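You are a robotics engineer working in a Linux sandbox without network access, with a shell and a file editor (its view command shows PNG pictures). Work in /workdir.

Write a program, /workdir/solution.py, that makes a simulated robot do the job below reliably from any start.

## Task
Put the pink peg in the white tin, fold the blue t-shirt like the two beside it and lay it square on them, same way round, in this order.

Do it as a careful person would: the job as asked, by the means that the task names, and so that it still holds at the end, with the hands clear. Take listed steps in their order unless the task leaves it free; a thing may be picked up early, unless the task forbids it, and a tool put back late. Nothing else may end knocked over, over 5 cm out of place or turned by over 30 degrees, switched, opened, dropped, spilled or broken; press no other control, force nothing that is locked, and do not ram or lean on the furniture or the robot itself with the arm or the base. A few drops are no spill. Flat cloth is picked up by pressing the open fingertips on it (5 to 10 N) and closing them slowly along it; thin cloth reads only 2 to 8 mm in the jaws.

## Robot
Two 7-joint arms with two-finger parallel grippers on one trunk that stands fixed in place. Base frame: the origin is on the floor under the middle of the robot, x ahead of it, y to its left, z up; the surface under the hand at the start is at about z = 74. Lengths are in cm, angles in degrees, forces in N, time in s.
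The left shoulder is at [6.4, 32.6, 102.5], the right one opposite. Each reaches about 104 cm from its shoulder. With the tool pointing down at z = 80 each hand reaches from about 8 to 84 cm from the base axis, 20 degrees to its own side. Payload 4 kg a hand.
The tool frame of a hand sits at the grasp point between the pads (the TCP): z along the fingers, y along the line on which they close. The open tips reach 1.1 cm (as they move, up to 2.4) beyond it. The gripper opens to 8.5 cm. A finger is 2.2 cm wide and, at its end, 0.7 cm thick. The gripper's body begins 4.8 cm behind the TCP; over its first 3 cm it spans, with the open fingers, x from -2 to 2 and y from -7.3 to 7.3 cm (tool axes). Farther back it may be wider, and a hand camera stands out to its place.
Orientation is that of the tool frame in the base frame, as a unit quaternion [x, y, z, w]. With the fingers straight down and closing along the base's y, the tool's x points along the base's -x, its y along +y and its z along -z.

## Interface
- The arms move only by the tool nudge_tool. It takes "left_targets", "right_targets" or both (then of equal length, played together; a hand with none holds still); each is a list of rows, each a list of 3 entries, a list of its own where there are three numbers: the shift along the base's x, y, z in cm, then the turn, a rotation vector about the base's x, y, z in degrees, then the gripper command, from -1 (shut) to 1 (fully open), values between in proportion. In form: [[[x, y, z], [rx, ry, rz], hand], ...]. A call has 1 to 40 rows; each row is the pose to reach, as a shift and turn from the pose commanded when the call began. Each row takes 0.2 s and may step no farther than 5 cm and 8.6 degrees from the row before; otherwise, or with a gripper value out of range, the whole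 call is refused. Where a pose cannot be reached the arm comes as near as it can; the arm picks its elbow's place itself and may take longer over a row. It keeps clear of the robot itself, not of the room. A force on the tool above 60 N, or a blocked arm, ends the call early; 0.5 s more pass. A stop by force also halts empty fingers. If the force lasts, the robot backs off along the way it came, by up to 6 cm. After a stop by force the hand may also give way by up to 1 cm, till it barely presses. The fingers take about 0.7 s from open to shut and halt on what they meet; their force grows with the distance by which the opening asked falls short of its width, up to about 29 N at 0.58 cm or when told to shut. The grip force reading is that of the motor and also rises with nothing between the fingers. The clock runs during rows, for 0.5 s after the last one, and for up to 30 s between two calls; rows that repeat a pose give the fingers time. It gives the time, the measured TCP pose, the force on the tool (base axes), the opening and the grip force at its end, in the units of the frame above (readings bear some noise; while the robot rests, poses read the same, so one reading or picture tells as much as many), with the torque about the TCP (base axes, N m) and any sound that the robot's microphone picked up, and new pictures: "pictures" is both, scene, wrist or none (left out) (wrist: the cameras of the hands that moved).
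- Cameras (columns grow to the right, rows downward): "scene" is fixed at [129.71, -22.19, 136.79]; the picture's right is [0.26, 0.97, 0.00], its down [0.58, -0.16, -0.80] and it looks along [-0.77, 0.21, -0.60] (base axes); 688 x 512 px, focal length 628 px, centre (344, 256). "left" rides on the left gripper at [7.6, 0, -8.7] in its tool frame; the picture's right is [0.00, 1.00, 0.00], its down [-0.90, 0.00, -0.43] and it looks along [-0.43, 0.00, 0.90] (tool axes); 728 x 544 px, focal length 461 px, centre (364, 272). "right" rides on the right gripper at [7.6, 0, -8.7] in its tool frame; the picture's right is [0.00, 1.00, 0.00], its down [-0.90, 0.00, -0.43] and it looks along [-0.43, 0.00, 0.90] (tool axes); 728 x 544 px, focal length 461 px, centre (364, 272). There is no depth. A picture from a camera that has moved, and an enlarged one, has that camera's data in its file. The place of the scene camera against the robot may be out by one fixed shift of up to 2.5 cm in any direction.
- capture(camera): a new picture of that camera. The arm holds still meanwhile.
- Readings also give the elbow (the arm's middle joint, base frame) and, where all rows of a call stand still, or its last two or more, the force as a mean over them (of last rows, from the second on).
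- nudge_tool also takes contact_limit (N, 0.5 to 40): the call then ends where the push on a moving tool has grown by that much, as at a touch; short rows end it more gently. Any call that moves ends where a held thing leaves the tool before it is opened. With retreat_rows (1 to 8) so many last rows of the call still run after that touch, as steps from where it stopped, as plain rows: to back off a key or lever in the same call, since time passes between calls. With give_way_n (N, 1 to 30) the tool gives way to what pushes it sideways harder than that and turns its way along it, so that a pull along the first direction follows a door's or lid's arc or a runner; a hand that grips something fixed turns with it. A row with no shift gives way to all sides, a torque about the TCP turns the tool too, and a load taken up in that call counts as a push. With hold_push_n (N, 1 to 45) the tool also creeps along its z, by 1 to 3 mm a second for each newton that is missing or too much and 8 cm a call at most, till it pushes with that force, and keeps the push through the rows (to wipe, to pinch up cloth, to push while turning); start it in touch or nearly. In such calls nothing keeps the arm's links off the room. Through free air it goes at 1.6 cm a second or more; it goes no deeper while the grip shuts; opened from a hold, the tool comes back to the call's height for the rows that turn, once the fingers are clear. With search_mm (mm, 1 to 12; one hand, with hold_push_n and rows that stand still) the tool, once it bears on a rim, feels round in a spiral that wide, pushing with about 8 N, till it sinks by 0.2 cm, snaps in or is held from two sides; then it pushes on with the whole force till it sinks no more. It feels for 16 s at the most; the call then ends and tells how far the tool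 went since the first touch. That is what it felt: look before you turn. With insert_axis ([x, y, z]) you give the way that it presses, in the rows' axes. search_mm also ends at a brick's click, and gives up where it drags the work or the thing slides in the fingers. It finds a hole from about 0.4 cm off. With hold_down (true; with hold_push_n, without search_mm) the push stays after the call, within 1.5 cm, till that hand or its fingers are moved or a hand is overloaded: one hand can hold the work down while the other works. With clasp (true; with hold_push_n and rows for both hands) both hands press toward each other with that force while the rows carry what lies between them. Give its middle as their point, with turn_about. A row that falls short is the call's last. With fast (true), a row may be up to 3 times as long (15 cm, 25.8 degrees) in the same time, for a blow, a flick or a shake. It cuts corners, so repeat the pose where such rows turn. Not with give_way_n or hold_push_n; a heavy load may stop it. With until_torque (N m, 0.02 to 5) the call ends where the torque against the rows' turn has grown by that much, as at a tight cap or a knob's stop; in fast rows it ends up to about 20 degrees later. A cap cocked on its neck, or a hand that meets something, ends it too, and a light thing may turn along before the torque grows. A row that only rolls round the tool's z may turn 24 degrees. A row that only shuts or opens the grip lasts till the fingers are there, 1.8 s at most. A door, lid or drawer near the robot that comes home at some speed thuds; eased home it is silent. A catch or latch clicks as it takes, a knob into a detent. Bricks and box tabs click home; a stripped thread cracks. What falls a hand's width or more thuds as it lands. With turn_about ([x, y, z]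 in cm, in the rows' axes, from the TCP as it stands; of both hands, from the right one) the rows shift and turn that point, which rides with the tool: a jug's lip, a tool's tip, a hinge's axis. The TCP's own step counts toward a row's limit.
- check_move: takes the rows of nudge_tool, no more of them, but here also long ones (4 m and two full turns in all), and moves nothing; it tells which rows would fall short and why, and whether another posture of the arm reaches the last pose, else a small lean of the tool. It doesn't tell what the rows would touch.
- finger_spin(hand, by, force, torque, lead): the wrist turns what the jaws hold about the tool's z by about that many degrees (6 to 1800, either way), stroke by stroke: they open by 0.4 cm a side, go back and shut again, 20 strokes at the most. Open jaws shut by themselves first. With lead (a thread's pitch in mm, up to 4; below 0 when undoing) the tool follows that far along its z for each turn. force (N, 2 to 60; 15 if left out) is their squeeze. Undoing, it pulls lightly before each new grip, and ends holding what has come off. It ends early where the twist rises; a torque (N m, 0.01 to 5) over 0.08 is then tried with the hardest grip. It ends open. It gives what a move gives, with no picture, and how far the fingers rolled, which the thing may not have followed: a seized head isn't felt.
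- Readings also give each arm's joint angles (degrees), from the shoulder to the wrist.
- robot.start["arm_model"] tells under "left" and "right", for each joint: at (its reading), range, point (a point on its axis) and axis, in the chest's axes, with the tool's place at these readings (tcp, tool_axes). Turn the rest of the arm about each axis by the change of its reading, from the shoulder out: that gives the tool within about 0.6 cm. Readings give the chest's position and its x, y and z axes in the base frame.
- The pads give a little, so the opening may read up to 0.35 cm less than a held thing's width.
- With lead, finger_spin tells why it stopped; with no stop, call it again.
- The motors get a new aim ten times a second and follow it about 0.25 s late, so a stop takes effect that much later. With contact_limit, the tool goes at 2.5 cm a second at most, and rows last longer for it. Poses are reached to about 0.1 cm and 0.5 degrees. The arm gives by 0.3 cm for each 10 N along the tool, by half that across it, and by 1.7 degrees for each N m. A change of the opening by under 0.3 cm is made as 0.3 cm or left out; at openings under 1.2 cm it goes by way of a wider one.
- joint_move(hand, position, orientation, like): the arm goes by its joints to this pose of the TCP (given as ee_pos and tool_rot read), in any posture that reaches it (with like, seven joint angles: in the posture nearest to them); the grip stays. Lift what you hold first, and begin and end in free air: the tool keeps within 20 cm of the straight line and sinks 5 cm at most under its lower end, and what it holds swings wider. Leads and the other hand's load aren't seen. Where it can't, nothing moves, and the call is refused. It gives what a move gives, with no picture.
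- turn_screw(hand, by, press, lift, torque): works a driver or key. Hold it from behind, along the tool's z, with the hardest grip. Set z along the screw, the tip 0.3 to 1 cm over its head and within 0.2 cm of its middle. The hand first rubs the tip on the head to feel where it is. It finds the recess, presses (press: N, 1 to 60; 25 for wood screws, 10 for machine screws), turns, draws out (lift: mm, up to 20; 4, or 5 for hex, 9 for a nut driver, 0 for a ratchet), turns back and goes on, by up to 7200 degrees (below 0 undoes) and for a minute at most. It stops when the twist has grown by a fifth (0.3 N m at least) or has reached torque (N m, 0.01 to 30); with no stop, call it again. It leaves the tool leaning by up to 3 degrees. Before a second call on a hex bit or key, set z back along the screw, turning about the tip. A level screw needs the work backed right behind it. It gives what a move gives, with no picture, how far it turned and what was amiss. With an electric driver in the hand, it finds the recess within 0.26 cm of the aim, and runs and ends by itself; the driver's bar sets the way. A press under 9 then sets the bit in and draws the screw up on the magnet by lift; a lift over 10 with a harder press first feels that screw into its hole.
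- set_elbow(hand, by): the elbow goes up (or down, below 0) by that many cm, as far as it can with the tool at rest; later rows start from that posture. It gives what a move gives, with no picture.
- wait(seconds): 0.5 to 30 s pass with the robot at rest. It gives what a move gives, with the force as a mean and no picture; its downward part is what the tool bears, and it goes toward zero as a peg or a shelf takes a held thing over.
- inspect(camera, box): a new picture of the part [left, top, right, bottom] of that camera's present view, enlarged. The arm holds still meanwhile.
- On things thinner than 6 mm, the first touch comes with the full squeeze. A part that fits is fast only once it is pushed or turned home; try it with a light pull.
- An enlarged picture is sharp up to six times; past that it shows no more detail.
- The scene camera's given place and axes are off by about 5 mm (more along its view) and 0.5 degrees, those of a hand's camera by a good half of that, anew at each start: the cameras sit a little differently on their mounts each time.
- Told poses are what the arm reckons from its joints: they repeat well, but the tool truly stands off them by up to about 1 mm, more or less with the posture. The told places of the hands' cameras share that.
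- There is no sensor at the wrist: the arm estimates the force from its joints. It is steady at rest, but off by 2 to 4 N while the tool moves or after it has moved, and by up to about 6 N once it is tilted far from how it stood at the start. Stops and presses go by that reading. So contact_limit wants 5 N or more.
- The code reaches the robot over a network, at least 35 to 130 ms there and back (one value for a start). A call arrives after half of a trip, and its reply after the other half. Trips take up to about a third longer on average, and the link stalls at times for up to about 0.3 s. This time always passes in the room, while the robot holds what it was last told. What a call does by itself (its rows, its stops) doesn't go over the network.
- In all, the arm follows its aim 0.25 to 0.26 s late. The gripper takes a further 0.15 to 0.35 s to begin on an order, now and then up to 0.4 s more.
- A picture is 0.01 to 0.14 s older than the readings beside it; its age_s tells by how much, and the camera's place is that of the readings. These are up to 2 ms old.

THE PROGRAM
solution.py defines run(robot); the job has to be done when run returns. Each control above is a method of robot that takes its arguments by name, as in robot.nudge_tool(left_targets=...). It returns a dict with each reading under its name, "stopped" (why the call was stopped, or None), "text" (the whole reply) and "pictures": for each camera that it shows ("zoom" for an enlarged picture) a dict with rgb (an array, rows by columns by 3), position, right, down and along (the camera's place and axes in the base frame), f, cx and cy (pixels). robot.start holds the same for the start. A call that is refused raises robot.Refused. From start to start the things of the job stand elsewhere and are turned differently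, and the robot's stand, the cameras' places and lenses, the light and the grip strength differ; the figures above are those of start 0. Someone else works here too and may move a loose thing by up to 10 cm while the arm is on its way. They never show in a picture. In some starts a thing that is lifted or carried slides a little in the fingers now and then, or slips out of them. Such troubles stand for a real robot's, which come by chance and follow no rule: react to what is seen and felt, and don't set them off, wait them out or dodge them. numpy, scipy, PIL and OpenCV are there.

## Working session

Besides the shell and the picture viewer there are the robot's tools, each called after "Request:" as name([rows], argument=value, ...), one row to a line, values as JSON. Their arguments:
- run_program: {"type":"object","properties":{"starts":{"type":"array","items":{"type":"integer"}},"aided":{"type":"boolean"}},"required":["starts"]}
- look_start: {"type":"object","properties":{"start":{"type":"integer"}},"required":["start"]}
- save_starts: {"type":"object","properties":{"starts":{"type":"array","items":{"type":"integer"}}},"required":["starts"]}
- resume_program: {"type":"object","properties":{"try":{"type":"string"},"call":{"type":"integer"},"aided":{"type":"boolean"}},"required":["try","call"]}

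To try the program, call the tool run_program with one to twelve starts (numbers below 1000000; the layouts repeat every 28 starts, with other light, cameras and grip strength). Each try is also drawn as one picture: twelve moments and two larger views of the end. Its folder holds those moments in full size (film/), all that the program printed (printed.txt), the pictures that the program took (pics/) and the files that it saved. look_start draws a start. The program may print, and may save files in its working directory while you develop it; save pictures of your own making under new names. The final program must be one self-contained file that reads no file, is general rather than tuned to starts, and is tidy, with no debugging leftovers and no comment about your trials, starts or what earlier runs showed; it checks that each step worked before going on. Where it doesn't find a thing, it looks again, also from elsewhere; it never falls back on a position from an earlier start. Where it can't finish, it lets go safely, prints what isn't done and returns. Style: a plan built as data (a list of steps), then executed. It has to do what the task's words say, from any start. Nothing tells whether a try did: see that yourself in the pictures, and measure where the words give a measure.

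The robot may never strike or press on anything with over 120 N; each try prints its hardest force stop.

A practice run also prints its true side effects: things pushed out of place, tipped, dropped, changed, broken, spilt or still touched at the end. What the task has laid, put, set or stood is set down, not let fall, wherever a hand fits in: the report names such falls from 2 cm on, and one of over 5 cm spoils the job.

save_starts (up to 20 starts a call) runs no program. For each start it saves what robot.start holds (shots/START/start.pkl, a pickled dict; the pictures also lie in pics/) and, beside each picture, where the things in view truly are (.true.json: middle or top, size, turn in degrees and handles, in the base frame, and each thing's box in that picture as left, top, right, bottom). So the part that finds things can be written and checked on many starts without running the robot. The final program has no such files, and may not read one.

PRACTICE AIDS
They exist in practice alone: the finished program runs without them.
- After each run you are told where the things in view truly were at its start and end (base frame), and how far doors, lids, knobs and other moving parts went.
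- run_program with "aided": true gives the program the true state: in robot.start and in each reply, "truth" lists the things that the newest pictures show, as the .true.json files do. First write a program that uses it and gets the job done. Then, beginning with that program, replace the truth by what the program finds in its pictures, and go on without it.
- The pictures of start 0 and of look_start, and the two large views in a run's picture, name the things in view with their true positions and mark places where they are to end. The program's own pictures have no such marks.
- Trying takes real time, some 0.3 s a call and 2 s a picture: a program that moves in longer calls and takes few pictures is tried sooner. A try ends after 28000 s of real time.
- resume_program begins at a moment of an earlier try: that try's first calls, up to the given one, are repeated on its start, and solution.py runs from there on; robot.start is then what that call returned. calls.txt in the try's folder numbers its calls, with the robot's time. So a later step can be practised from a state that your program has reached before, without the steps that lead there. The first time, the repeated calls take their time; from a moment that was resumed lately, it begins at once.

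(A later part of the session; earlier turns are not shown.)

```bash
cd /workdir; ls; ls dev runs; cat dev/lib0.py
```

```text
dev
pics
runs
shots
solution.py
start0
view
dev:
col.py
common.py
e1.py
e2.py
e3.py
e4.py
kin.py
lib0.py
montage.py
tab.py
v.py
z.py

runs:
003_start14
004_start14
005_start14
005_start2
005_start22
006_start14
006_start15
006_start25
007_start110
007_start138
007_start166
007_start194
007_start222
007_start26
007_start54
007_start82
import numpy as np, cv2, pickle, json, time
from scipy.spatial.transform import Rotation as Rot
HANDS=('left','right')
def log(*a):
    with open('log.txt','a') as f: print(*a,file=f)
DOWN=np.diag([-1.,1.,-1.])
def rv(v): return Rot.from_rotvec(np.radians(v)).as_matrix()
def tool(yaw=0.,tilt=0.,toward=0.):
    """fingers down, turned by yaw; then fingers leaned by tilt toward the heading 'toward'"""
    a=np.radians(toward)
    return rv(tilt*np.array([np.sin(a),-np.cos(a),0.]))@rv([0,0,yaw])@DOWN
def gcmd(w): return float(np.clip(w/8.5*2-1,-1,1))
class Bot:
    def __init__(s,robot):
        s.r=robot; s.last=robot.start; s.n=0
        s.w={h:(8.5 if s.last[h+'_gripper_width']>8 else (0 if s.last[h+'_gripper_width']<1.2 else s.last[h+'_gripper_width'])) for h in HANDS}
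    def pos(s,h): return np.array(s.last[h+'_ee_pos'],float)
    def rot(s,h): return Rot.from_quat(s.last[h+'_tool_rot']).as_matrix()
    def report(s,tag=''):
        L=s.last
        log(f"[{tag}] t={L['t']:.1f} stop={L['stopped']}",*[f"| {h[0]} p={np.round(L[h+'_ee_pos'],1).tolist()} F={L[h+'_contact_force']} w={L[h+'_gripper_width']} j={np.round(L[h+'_joint angles']).astype(int).tolist()}" for h in HANDS])
    def play(s,paths,tag='',**kw):
        """paths: hand -> list of (p,R,w), one per row"""
        n=len(next(iter(paths.values())))
        base={h:(s.pos(h),s.rot(h)) for h in paths}
        for a in range(0,n,40):
            args={}
            for h,P in paths.items():
                p0,R0=base[h]
                args[h+'_targets']=[[(np.array(p)-p0).tolist(),np.degrees(Rot.from_matrix(R@R0.T).as_rotvec()).tolist(),gcmd(w)] for p,R,w in P[a:a+40]]
                base[h]=(np.array(P[a:a+40][-1][0]),P[a:a+40][-1][1]); s.w[h]=P[a:a+40][-1][2]
            s.last=s.r.nudge_tool(**args,**kw)
            if s.last['stopped']: break
        s.report(tag)
        return s.last
    def go(s,step=4.5,tag='',hold=0,turn=8.0,ease=False,**kw):
        """left=/right= list of waypoints (p,R,w) (None keeps)"""
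        W={h:kw.pop(h) for h in HANDS if h in kw}
        W={h:([v] if isinstance(v,tuple) else v) for h,v in W.items()}
        cur={h:(s.pos(h),s.rot(h),s.w[h]) for h in W}
        paths={h:[] for h in W}
        for i in range(max(len(v) for v in W.values())):
            nx={}
            n=1
            for h in W:
                t=tuple(W[h][min(i,len(W[h])-1)])+(None,None)
                nx[h]=tuple(cur[h][k] if t[k] is None else t[k] for k in range(3))
                nx[h]=(np.array(nx[h][0],float),)+nx[h][1:]
                ang=np.degrees(Rot.from_matrix(nx[h][1]@cur[h][1].T).magnitude())
                n=max(n,int(np.ceil(np.linalg.norm(nx[h][0]-cur[h][0])/step)),int(np.ceil(ang/turn)))
            for h in W:
                v=Rot.from_matrix(nx[h][1]@cur[h][1].T).as_rotvec()
                for k in range(1,n+1):
                    u=k/n
                    paths[h].append((cur[h][0]+(nx[h][0]-cur[h][0])*u,Rot.from_rotvec(v*u).as_matrix()@cur[h][1],cur[h][2]+(nx[h][2]-cur[h][2])*u))
            cur=nx
        for h in W: paths[h]+=[paths[h][-1]]*hold
        return s.play(paths,tag,**kw)
    def grip(s,rows=1,tag='grip',hold=0,**kw):
        W={h:kw.pop(h) for h in HANDS if h in kw}
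        return s.play({h:[(s.pos(h),s.rot(h),s.w[h]+(w-s.w[h])*min(1,k/rows)) for k in range(1,rows+1+hold)] for h,w in W.items()},tag,**kw)
    def shot(s,cam,name=None):
        d=s.r.capture(camera=cam); P=d['pictures'][cam]
        s.n+=1
        pickle.dump(P,open(f'{name or s.n}_{cam}.pkl','wb'))
        for t in d.get('truth',[]) if isinstance(d.get('truth',[]),list) else d['truth'].get('things',[]):
            if t['name']=='blue t-shirt': log('   truth',name,{k:v for k,v in t.items() if k not in('box','name')})
        return P
def project(P,X):
    d=np.asarray(X,float)-P['position']
    z=d@P['along']
    return np.stack([P['cx']+P['f']*(d@P['right'])/z,P['cy']+P['f']*(d@P['down'])/z],-1)
def backproject(P,uv,z):
    uv=np.asarray(uv,float)
    d=P['along']+((uv[...,0]-P['cx'])/P['f'])[...,None]*P['right']+((uv[...,1]-P['cy'])/P['f'])[...,None]*P['down']
    return P['position']+d*((z-P['position'][2])/d[...,2])[...,None]
def ortho(P,z=74.2,x=(30,100),y=(-50,55),res=0.125):
    xs=np.arange(x[0],x[1],res); ys=np.arange(y[0],y[1],res)
    X=np.stack(np.broadcast_arrays(xs[:,None],ys[None,:],z),-1)
    uv=project(P,X).astype(np.float32)
    return cv2.remap(P['rgb'],uv[...,0],uv[...,1],cv2.INTER_LINEAR)
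def grid(im,x=(30,100),y=(-50,55),res=0.125):
    im=im.copy(); o=im.copy()
    for a in range(int(np.ceil(x[0]/10)*10),int(x[1]),10):
        r=int((a-x[0])/res); cv2.line(o,(0,r),(im.shape[1],r),(255,255,0),1); cv2.putText(im,str(a),(0,r-2),0,.4,(255,255,0),1); cv2.putText(o,str(a),(0,r-2),0,.4,(255,255,0),1)
    for a in range(int(np.ceil(y[0]/10)*10),int(y[1]),10):
        c=int((a-y[0])/res); cv2.line(o,(c,0),(c,im.shape[0]),(255,255,0),1); cv2.putText(im,str(a),(c+2,12),0,.4,(255,255,0),1); cv2.putText(o,str(a),(c+2,12),0,.4,(255,255,0),1)
    return cv2.addWeighted(im,.7,o,.3,0)
```

```bash
cd /workdir; cat dev/common.py; cat dev/e4.py
```

```text
def things(robot,extra=()):
    T={}
    for d in (robot.start,)+tuple(extra):
        for t in d.get('truth',[]): T[t['name']]=t
    return T
def rigid(A,B):
    A=np.array(A,float);B=np.array(B,float);a=A.mean(0);c=B.mean(0)
    H=(A-a).T@(B-c); th=np.arctan2(H[0,1]-H[1,0],H[0,0]+H[1,1]); R=np.array([[np.cos(th),-np.sin(th)],[np.sin(th),np.cos(th)]])
    return (lambda p:R@(np.array(p)-a)+c),np.degrees(th)
SH={'left':np.array([6.4,32.6]),'right':np.array([6.4,-32.6])}
def reach_tool(h,p,yaw,mint=0):
    """tool with heading yaw, leaned about its closing axis as far as needed"""
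    for t in np.arange(mint,60,2.5):
        R=tool(180+yaw,t,yaw)
        if np.linalg.norm(np.array(p)-30.95*R[:,2]-np.r_[SH[h],102.5])<70.5: return R
    return R
def pinch(b,w=3.5,tag='',**W):
    b.go(**{h:[(np.r_[p[:2],80],R,w),(np.r_[p[:2],76.7],R,w)] for h,(p,R) in W.items()},tag='low')
    b.grip(**{h:w for h in W},hold=2,hold_push_n=7,tag='press')
    if tag:
        for h in W: b.shot(h,tag+'0')
    b.grip(**{h:0 for h in W},rows=1,hold_push_n=7,tag='close')
    if tag:
        for h in W: b.shot(h,tag+'1')
def normalize(b):
    for h,s in(('left',1),('right',-1)):
        b.last=b.r.joint_move(hand=h,position=[52,30*s,112],orientation=Rot.from_matrix(tool(180,20,0)).as_quat().tolist(),like=[-18,16,-30,82,11,70,-13])
        b.report('jm')
def dirv(a): return np.array([np.cos(np.radians(a)),np.sin(np.radians(a))])
def radial(h,p):
    d=np.array(p[:2])-SH[h]; return np.degrees(np.arctan2(d[1],d[0]))
def lean(h,p,yaw,mint=0,toward=None):
    """heading yaw; leaned away from the shoulder as far as reach needs"""
    toward=radial(h,p) if toward is None else toward
    for t in np.arange(mint,85,2.5):
        R=tool(180+yaw,t,toward)
        W=np.array(p)-30.95*R[:,2]-np.r_[SH[h],102.5]
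        d=np.linalg.norm(W)
        if d<70:
            el=np.degrees(np.arcsin(W[2]/d))-np.degrees(np.arccos((d*d+31.4**2-42.1**2)/(2*d*31.4)))
            if el+90-t<108: return R
    return R
import os
TIP=2.3
def blue_poly(P,z=74.4):
    f=cv2.GaussianBlur(P['rgb'].astype(np.float32),(0,0),0.8)+4
    m=((f[...,2]>1.45*f[...,0])&(f[...,2]>1.17*f[...,1])).astype(np.uint8)
    m=cv2.morphologyEx(m,cv2.MORPH_OPEN,np.ones((3,3)))
    c=max(cv2.findContours(m,cv2.RETR_EXTERNAL,cv2.CHAIN_APPROX_NONE)[0],key=cv2.contourArea)
    return backproject(P,c[:,0,:],z)[:,:2]
def fitline(a,b):
    k=np.ones(len(a),bool)
    for _ in range(4):
        c=np.polyfit(a[k],b[k],1); r=np.abs(b-np.polyval(c,a)); k=r<max(0.2,2*np.median(r))
    return c
class Frame:
    def __init__(s,O,phi): s.O=np.array(O,float); s.phi=phi; s.U=dirv(phi); s.V=dirv(phi-90)
    def xy(s,u,v): return s.O+u*s.U+v*s.V
    def p(s,u,v,z): return np.r_[s.xy(u,v),z]
    def uv(s,X): d=np.asarray(X)[...,:2]-s.O; return d@s.U,d@s.V
def tp(tip,R,w=None): return (np.array(tip)-TIP*R[:,2],R,w)
def lean2(h,tip,yaw,base=(0,0),lim=70):
    """yaw heading; base lean (tilt,toward) plus a radial lean as reach needs"""
    for t in np.arange(0,85,2.):
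        v=base[0]*dirv(base[1])+t*dirv(radial(h,tip))
        tt=np.linalg.norm(v)
        R=tool(180+yaw,tt,np.degrees(np.arctan2(v[1],v[0])))
        W=np.array(tip)-33.25*R[:,2]-np.r_[SH[h],102.5]
        d=np.linalg.norm(W)
        if d<lim:
            el=np.degrees(np.arcsin(W[2]/d))-np.degrees(np.arccos((d*d+31.4**2-42.1**2)/(2*d*31.4)))
            if el+90-tt<108: return R
    return R
def pinch_tool(h,xy,yaw,mint=0):
    for t in np.arange(mint,50,2.):
        R=tool(180+yaw,t,yaw)
        if np.linalg.norm(np.r_[xy,74.5]-33.25*R[:,2]-np.r_[SH[h],102.5])<71: return R
    return R
def pinch2(b,w=3.5,tag='',top=74.3,**W):
    def at(xy,R,dz):
        s=np.hypot(*R[:2,2]); return tp(np.r_[xy+(R[:2,2]/s*min(.6,2*s) if s>.02 else 0),top+dz+1.1*s],R,w)
    b.go(**{h:[at(p,R,9)] for h,(p,R) in W.items()},tag='above')
    b.go(**{h:[at(p,R,3),at(p,R,0.3)] for h,(p,R) in W.items()},tag='low')
    b.grip(**{h:w for h in W},hold=2,hold_push_n=7,tag='press')
    if tag:
        for h in W: b.shot(h,tag+'0')
    b.grip(**{h:0 for h in W},rows=1,hold_push_n=7,tag='close')
    if tag:
        for h in W: b.shot(h,tag+'1')
def tipof(b,h): return b.pos(h)+TIP*b.rot(h)[:,2]
def seq(*L): return {h:[l[h] for l in L] for h in HANDS}
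def startno(): return int(os.getcwd().split('start')[-1].split('_')[0])
def run(robot):
    b=Bot(robot); T=things(robot); k=startno()//28
    dv=[5.5,5.5,7,4][k%4]; DU=[33.5,35,35,34.5][k%4]
    normalize(b)
    oc=np.array(T['blue t-shirt']['own_corners'])[:,:2]
    f,th=rigid([[56.2,15.9],[48.2,-5.3],[73.1,-18.1],[62.9,21.9]],oc)
    red=T['folded red t-shirt']; py=red['centre'][1]; xe=(T.get('white tin',{}).get('centre') or T['pelota tin']['top'])[0]-37
    pl=oc[2]+1.7*dirv(th+100); pr=oc[1]+1.8*dirv(th+34)
    yl=radial('left',pl)-10; yr=th-11
    pinch2(b,left=(pl,pinch_tool('left',pl,yl,10)),right=(pr,pinch_tool('right',pr,yr)))
    phi=100; C=np.array([max(56,xe+18),max(py+38,6)]); F=Frame(C-21.6*dirv(phi),phi)
    log('frame',C,phi)
    def pair(vl,zl,vr,zr,tl=0,tr=0,du=0):
        a=F.p(1.2+DU-du,vl,zl); c=F.p(1.2+du,vr,zr)
        return dict(left=tp(a,lean2('left',a,25,(tl,10))),right=tp(c,lean2('right',c,45,(tr,10))))
    a=np.r_[(pl[:2]+F.xy(33.9,18))/2,102]; c=np.r_[a[:2]-32*dirv(40),96]
    b.go(left=(b.pos('left')+[-1,2,10],),right=(b.pos('right')+[0,0,6],),tag='lift0')
    b.go(**seq(dict(left=tp(a,lean2('left',a,0,(30,0))),right=tp(c,lean2('right',c,15,(15,15)))),pair(22,117+dv,22,117,50,40,0.5)),hold=3,tag='lift')
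    b.go(**seq(pair(22,112+dv,22,112,50,40,0.5),pair(15,105+dv,15,105,45,35,0.3),pair(-10,79+dv,-10,79,10,5),pair(-12.8-dv,77,-13,75.5)),step=3.5,tag='lay')
    L=[]
    for a in np.radians([30,60,90,120,150,180]):
        s=(1-np.cos(a))/2
        L.append(pair((-12.8-dv)*(1-s)+s*(21.5-19.2),74.8+(4.5+dv)*np.sin(a),-13*(1-s)+s*(13.3-19.2),75+3.3*np.sin(a)))
    b.go(**seq(*L),step=3.5,tag='fold')
    def release_look(name,cx,cy,w=4):
        b.grip(left=w,right=w,tag='open')
        b.go(left=[(b.pos('left')+[0,0,8],),([cx-6,cy+2,119],tool(180,26,0),8.5)],right=[(b.pos('right')+[0,0,8],),([48,-32,100],tool(180,15,0))],tag='away')
        return blue_poly(b.shot('left',name))
    Q=release_look('s1',*C)
    u,v=F.uv(Q); m=(v<-5)&(u>3)&(u<35); c=fitline(u[m],v[m]); log('fold1',c)
    F=Frame(F.xy(0,c[1]),phi-np.degrees(np.arctan(c[0]))); u,v=F.uv(Q)
    i=np.argmax(v-1.0*u); j=np.argmax(v+0.25*u); log('far hem',u[i],v[i],'tip',u[j],v[j],'collar',u.max(),v[np.argmax(u)])
    W=17.8; S=W+0.8
    gl=np.array([u[j]-0.9,v[j]-1.7]); gr=np.array([u[i]+1.2,v[i]-1.2])
    pl=F.xy(*gl); pr=F.xy(*gr)
    if k//4%2==0: yl,yr=F.phi-180+20,F.phi-0
    else: yl,yr=F.phi-90-10,F.phi-90+35
    pinch2(b,tag='q',left=(pl,lean2('left',np.r_[pl,74.3],yl,lim=71.5) if k//4%2==0 else pinch_tool('left',pl,yl)),right=(pr,lean2('right',np.r_[pr,74.3],yr,lim=71.5) if k//4%2==0 else pinch_tool('right',pr,yr)))
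    L=[]
    for a in np.radians([25,50,75,100,125,150,180]):
        s=(1-np.cos(a))/2; d={}
        for h,g,y in(('left',gl,yl),('right',gr,yr)):
            r=g[1]-1.5-S
            p=F.p(g[0],g[1]*(1-s)+s*(S-r),74.5+s*1.8+0.9*r*np.sin(a))
            d[h]=tp(p,lean2(h,p,y,(30*s,F.phi-90)))
        L.append(d)
    b.go(**seq(*L),step=3.5,tag='fold2')
    Q=release_look('s2',*C,w=3)
    u,v=F.uv(Q); m=(u>4)&(u<34); c1=fitline(u[m&(v<8)],v[m&(v<8)]); c2=fitline(u[m&(v>10)],v[m&(v>10)]); c=(c1+c2)/2; log('strip',c1,c2)
    F=Frame(F.xy(0,c[1]),F.phi-np.degrees(np.arctan(c[0]))); u,v=F.uv(Q); hw=np.polyval(c2-c1,36)/2
    u0=np.median(u[(u<10)&(abs(v)<6)]); log('hem',u0,'top',u.max(),'hw',hw)
    G={}
    for h,s in(('left',1),('right',-1)):
        gv=s*(hw-1.6); G[h]=np.array([u[abs(v-gv)<.5].max()-1.6,gv])
    Y={'left':F.phi-90+45-90,'right':F.phi-45} if k//4%2 else {'left':F.phi-90,'right':F.phi-90}
    Y={'left':F.phi-90-45,'right':F.phi-90+45} if k//4%2 else {'left':F.phi-90,'right':F.phi-90+30}
    if k//4%2: Y={'left':F.phi-90-45+90-90,'right':F.phi-45}
    pinch2(b,w=4,tag='r',left=(F.xy(*G['left']),tool(180+Y['left'],12,Y['left']-180) if 0 else tool(180+Y['left'])),right=(F.xy(*G['right']),pinch_tool('right',F.xy(*G['right']),Y['right'],22)))
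    L=[]; ut=u.max()
    for a in np.radians([20,40,60,80,100,120,140,160,180]):
        s=(1-np.cos(a))/2; d={}
        for h in HANDS:
            g=G[h]; ue=u0-0.5+(ut-g[0])+1.0; r=(g[0]-ue)/2
            p=F.p(g[0]*(1-s)+s*ue,g[1],74.5+s*2.5+0.8*r*np.sin(a))
            d[h]=tp(p,lean2(h,p,Y[h],(0,0) if h=='left' else (25,Y[h]+20*s)))
        L.append(d)
    b.go(**seq(*L),step=3.5,tag='half')
    b.shot('scene','h')
    Q=release_look('s3',C[0]+4,C[1]-8,w=3.5)
    u,v=F.uv(Q); m=(u>4)&(u<17); c1=fitline(u[m&(v<0)],v[m&(v<0)]); c2=fitline(u[m&(v>0)],v[m&(v>0)]); log('pack',c1,c2,u.min(),u.max())
    G={}
    for h,s,c in(('left',1,c2),('right',-1,c1)):
        gv=np.polyval(c,3)-s*2.0; G[h]=np.array([u[abs(v-gv)<.5].min()+2.3,gv])
    Y={'left':F.phi-135,'right':F.phi-45}
    pinch2(b,w=6,top=74.6,tag='t',left=(F.xy(*G['left']),pinch_tool('left',F.xy(*G['left']),Y['left'],10)),right=(F.xy(*G['right']),pinch_tool('right',F.xy(*G['right']),Y['right'],25)))
    hd=(G['left'][1]-G['right'][1])/2-0.3; ug=(G['left'][0]+G['right'][0])/2; ln=u.max()-ug; vm=(G['left'][1]+G['right'][1])/2
    A0=F.xy(ug,vm); a0=F.phi-180; a1=red['yaw']+90; Pc=np.array(red['centre'][:2])
    def hands(c,a,z,s):
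        d={}
        for h,sg in(('left',1),('right',-1)):
            p=np.r_[c+sg*hd*dirv(a+90),z]
            d[h]=tp(p,lean2(h,p,Y[h]+0.6*(a-a0),(15,a-90) if h=='left' else (25-10*s,a+110)))
        return d
    e=lambda x:Pc+x*dirv(a1)
    xe_=-(u.max()-u.min())/2+ln
    b.go(**seq(hands(A0+4*F.U,a0,84,0),hands(A0+12*F.U,a0,98,0),hands((A0+12*F.U+e(-8))/2,(a0+a1)/2,104,.5),hands(e(-9),a1,103,1)),step=3,hold=2,tag='carry')
    b.shot('scene','c')
    b.go(**seq(hands(e(-9),a1,78.2+ln-0.5,1),hands(e(-4),a1,78.2+ln-4,1),hands(e(xe_-3),a1,82.5,1),hands(e(xe_),a1,79.5,1)),step=2.5,tag='put')
    b.shot('scene','d')
    b.grip(left=4.5,right=4.5,tag='open')
    b.go(left=[(b.pos('left')+[0,0,8],),([48,25,100],tool(180,15,0))],right=[(b.pos('right')+[0,0,8],),([Pc[0]-2,Pc[1],105],tool(180,24,0),8.5)],tag='away')
    b.shot('right','s4'); b.shot('scene','s4')
```

```bash
cd /workdir; cat dev/kin.py dev/v.py dev/z.py
```

```text
import sys; sys.path.insert(0,'/workdir/dev')
from lib0 import *
from scipy.optimize import least_squares
D=pickle.load(open('/workdir/shots/14/start.pkl','rb'))
CH=np.array(D['chest position'])
def fk(h,q,full=False):
    m=D['arm_model'][h]; R=np.eye(3); t=np.zeros(3); pts=[]
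    for i in range(7):
        p=np.array(m['point'][i]); pts.append(R@p+t+CH)
        Ri=rv(np.array(m['axis'][i])*(q[i]-m['at'][i]))
        t=t+R@(p-Ri@p); R=R@Ri
    out=R@np.array(m['tcp'])+t+CH, R@np.array(m['tool_axes']).T
    return out+(pts,) if full else out
def ik(h,p,R,q0,wq=0.003):
    rg=np.array(D['arm_model'][h]['range']); q0=np.clip(q0,rg[:,0]+1,rg[:,1]-1)
    def f(q):
        a,b=fk(h,q)
        return np.r_[a-p,30*Rot.from_matrix(b@R.T).as_rotvec(),wq*(q-q0)]
    s=least_squares(f,q0,bounds=(rg[:,0],rg[:,1]))
    return s.x,np.linalg.norm(s.fun[:6])
Q0={'left':np.array([0,30,-30,70,15,80,-40.]),'right':np.array([0,30,-30,70,15,80,-40.])}
if __name__=='__main__':
    for h,s in(('left',1),('right',-1)):
        for p,t in (([58,12*s,116],25),([58,12*s,122],30),([58,0,126],35),([55,30*s,110],15),([80,0,122],60),([80,0,122],80),([84,0,76.4],25),([42,0,76.4],0)):
            q,e=ik(h,np.array(p),tool(180,t,0),Q0[h]); print(h,p,t,np.round(q),round(e,2),np.round(fk(h,q,True)[2][3]))
import sys,pickle,numpy as np,cv2
sys.path.insert(0,'/workdir/dev')
from lib0 import *
# usage: v.py out cols scale files...   (prefix o: for ortho)
out,cols,sc=sys.argv[1],int(sys.argv[2]),float(sys.argv[3])
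ims=[]
for f in sys.argv[4:]:
    o=f.startswith('o:'); f=f[2:] if o else f
    if f.endswith('.pkl'): P=pickle.load(open(f,'rb'))
    else:
        P={'rgb':cv2.imread(f)[...,::-1].copy()}
        if o: P.update({k:np.array(v) for k,v in json.load(open(f[:-3]+'json')).items()})
    im=grid(ortho(P)) if o else P['rgb'].copy()
    cv2.putText(im,f.split('/')[-1][:-4],(5,im.shape[0]-8),0,.7,(255,255,255),2)
    ims.append(cv2.resize(im,None,fx=sc,fy=sc,interpolation=cv2.INTER_AREA if sc<1 else cv2.INTER_CUBIC))
H=max(i.shape[0] for i in ims);W=max(i.shape[1] for i in ims)
ims=[np.pad(i,((0,H-i.shape[0]),(0,W-i.shape[1]),(0,0))) for i in ims]
while len(ims)%cols: ims.append(np.zeros_like(ims[0]))
cv2.imwrite('/workdir/view/'+out+'.png',np.vstack([np.hstack(ims[i:i+cols]) for i in range(0,len(ims),cols)])[...,::-1])
import sys; sys.path.insert(0,'/workdir/dev')
from lib0 import *
# z.py cols res z x0 x1 y0 y1 files ; y0/y1 may be relative to blue centre with 'c'
cols=int(sys.argv[1]);res=float(sys.argv[2]);z=float(sys.argv[3]);hx,hy=float(sys.argv[4]),float(sys.argv[5])
ims=[]
for f in sys.argv[6:]:
    P=pickle.load(open(f,'rb'))
    o=ortho(P,z).astype(int); m=(o[...,2]>o[...,0]*1.5+5)&(o[...,2]>o[...,1]*1.2)
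    m=cv2.morphologyEx(m.astype(np.uint8),cv2.MORPH_OPEN,np.ones((7,7)))
    r,c=np.nonzero(m); cx,cy=(round(30+(r.min()+r.max())/16),round(-50+(c.min()+c.max())/16)) if len(r) else (60,0)
    kw=dict(x=(cx-hx,cx+hx),y=(cy-hy,cy+hy),res=res)
    im=ortho(P,z,**kw); im=np.clip(im*(150/np.percentile(im,90)),0,255).astype(np.uint8); im=grid(im,**kw)
    cv2.putText(im,f.split('start')[-1][:-4],(5,im.shape[0]-8),0,.5,(255,255,255),1); ims.append(im)
H=min(i.shape[0] for i in ims);W=min(i.shape[1] for i in ims); ims=[i[:H,:W] for i in ims]
while len(ims)%cols: ims.append(np.zeros_like(ims[0]))
cv2.imwrite('/workdir/view/a.png',np.vstack([np.hstack(ims[i:i+cols]) for i in range(0,len(ims),cols)])[...,::-1])
```

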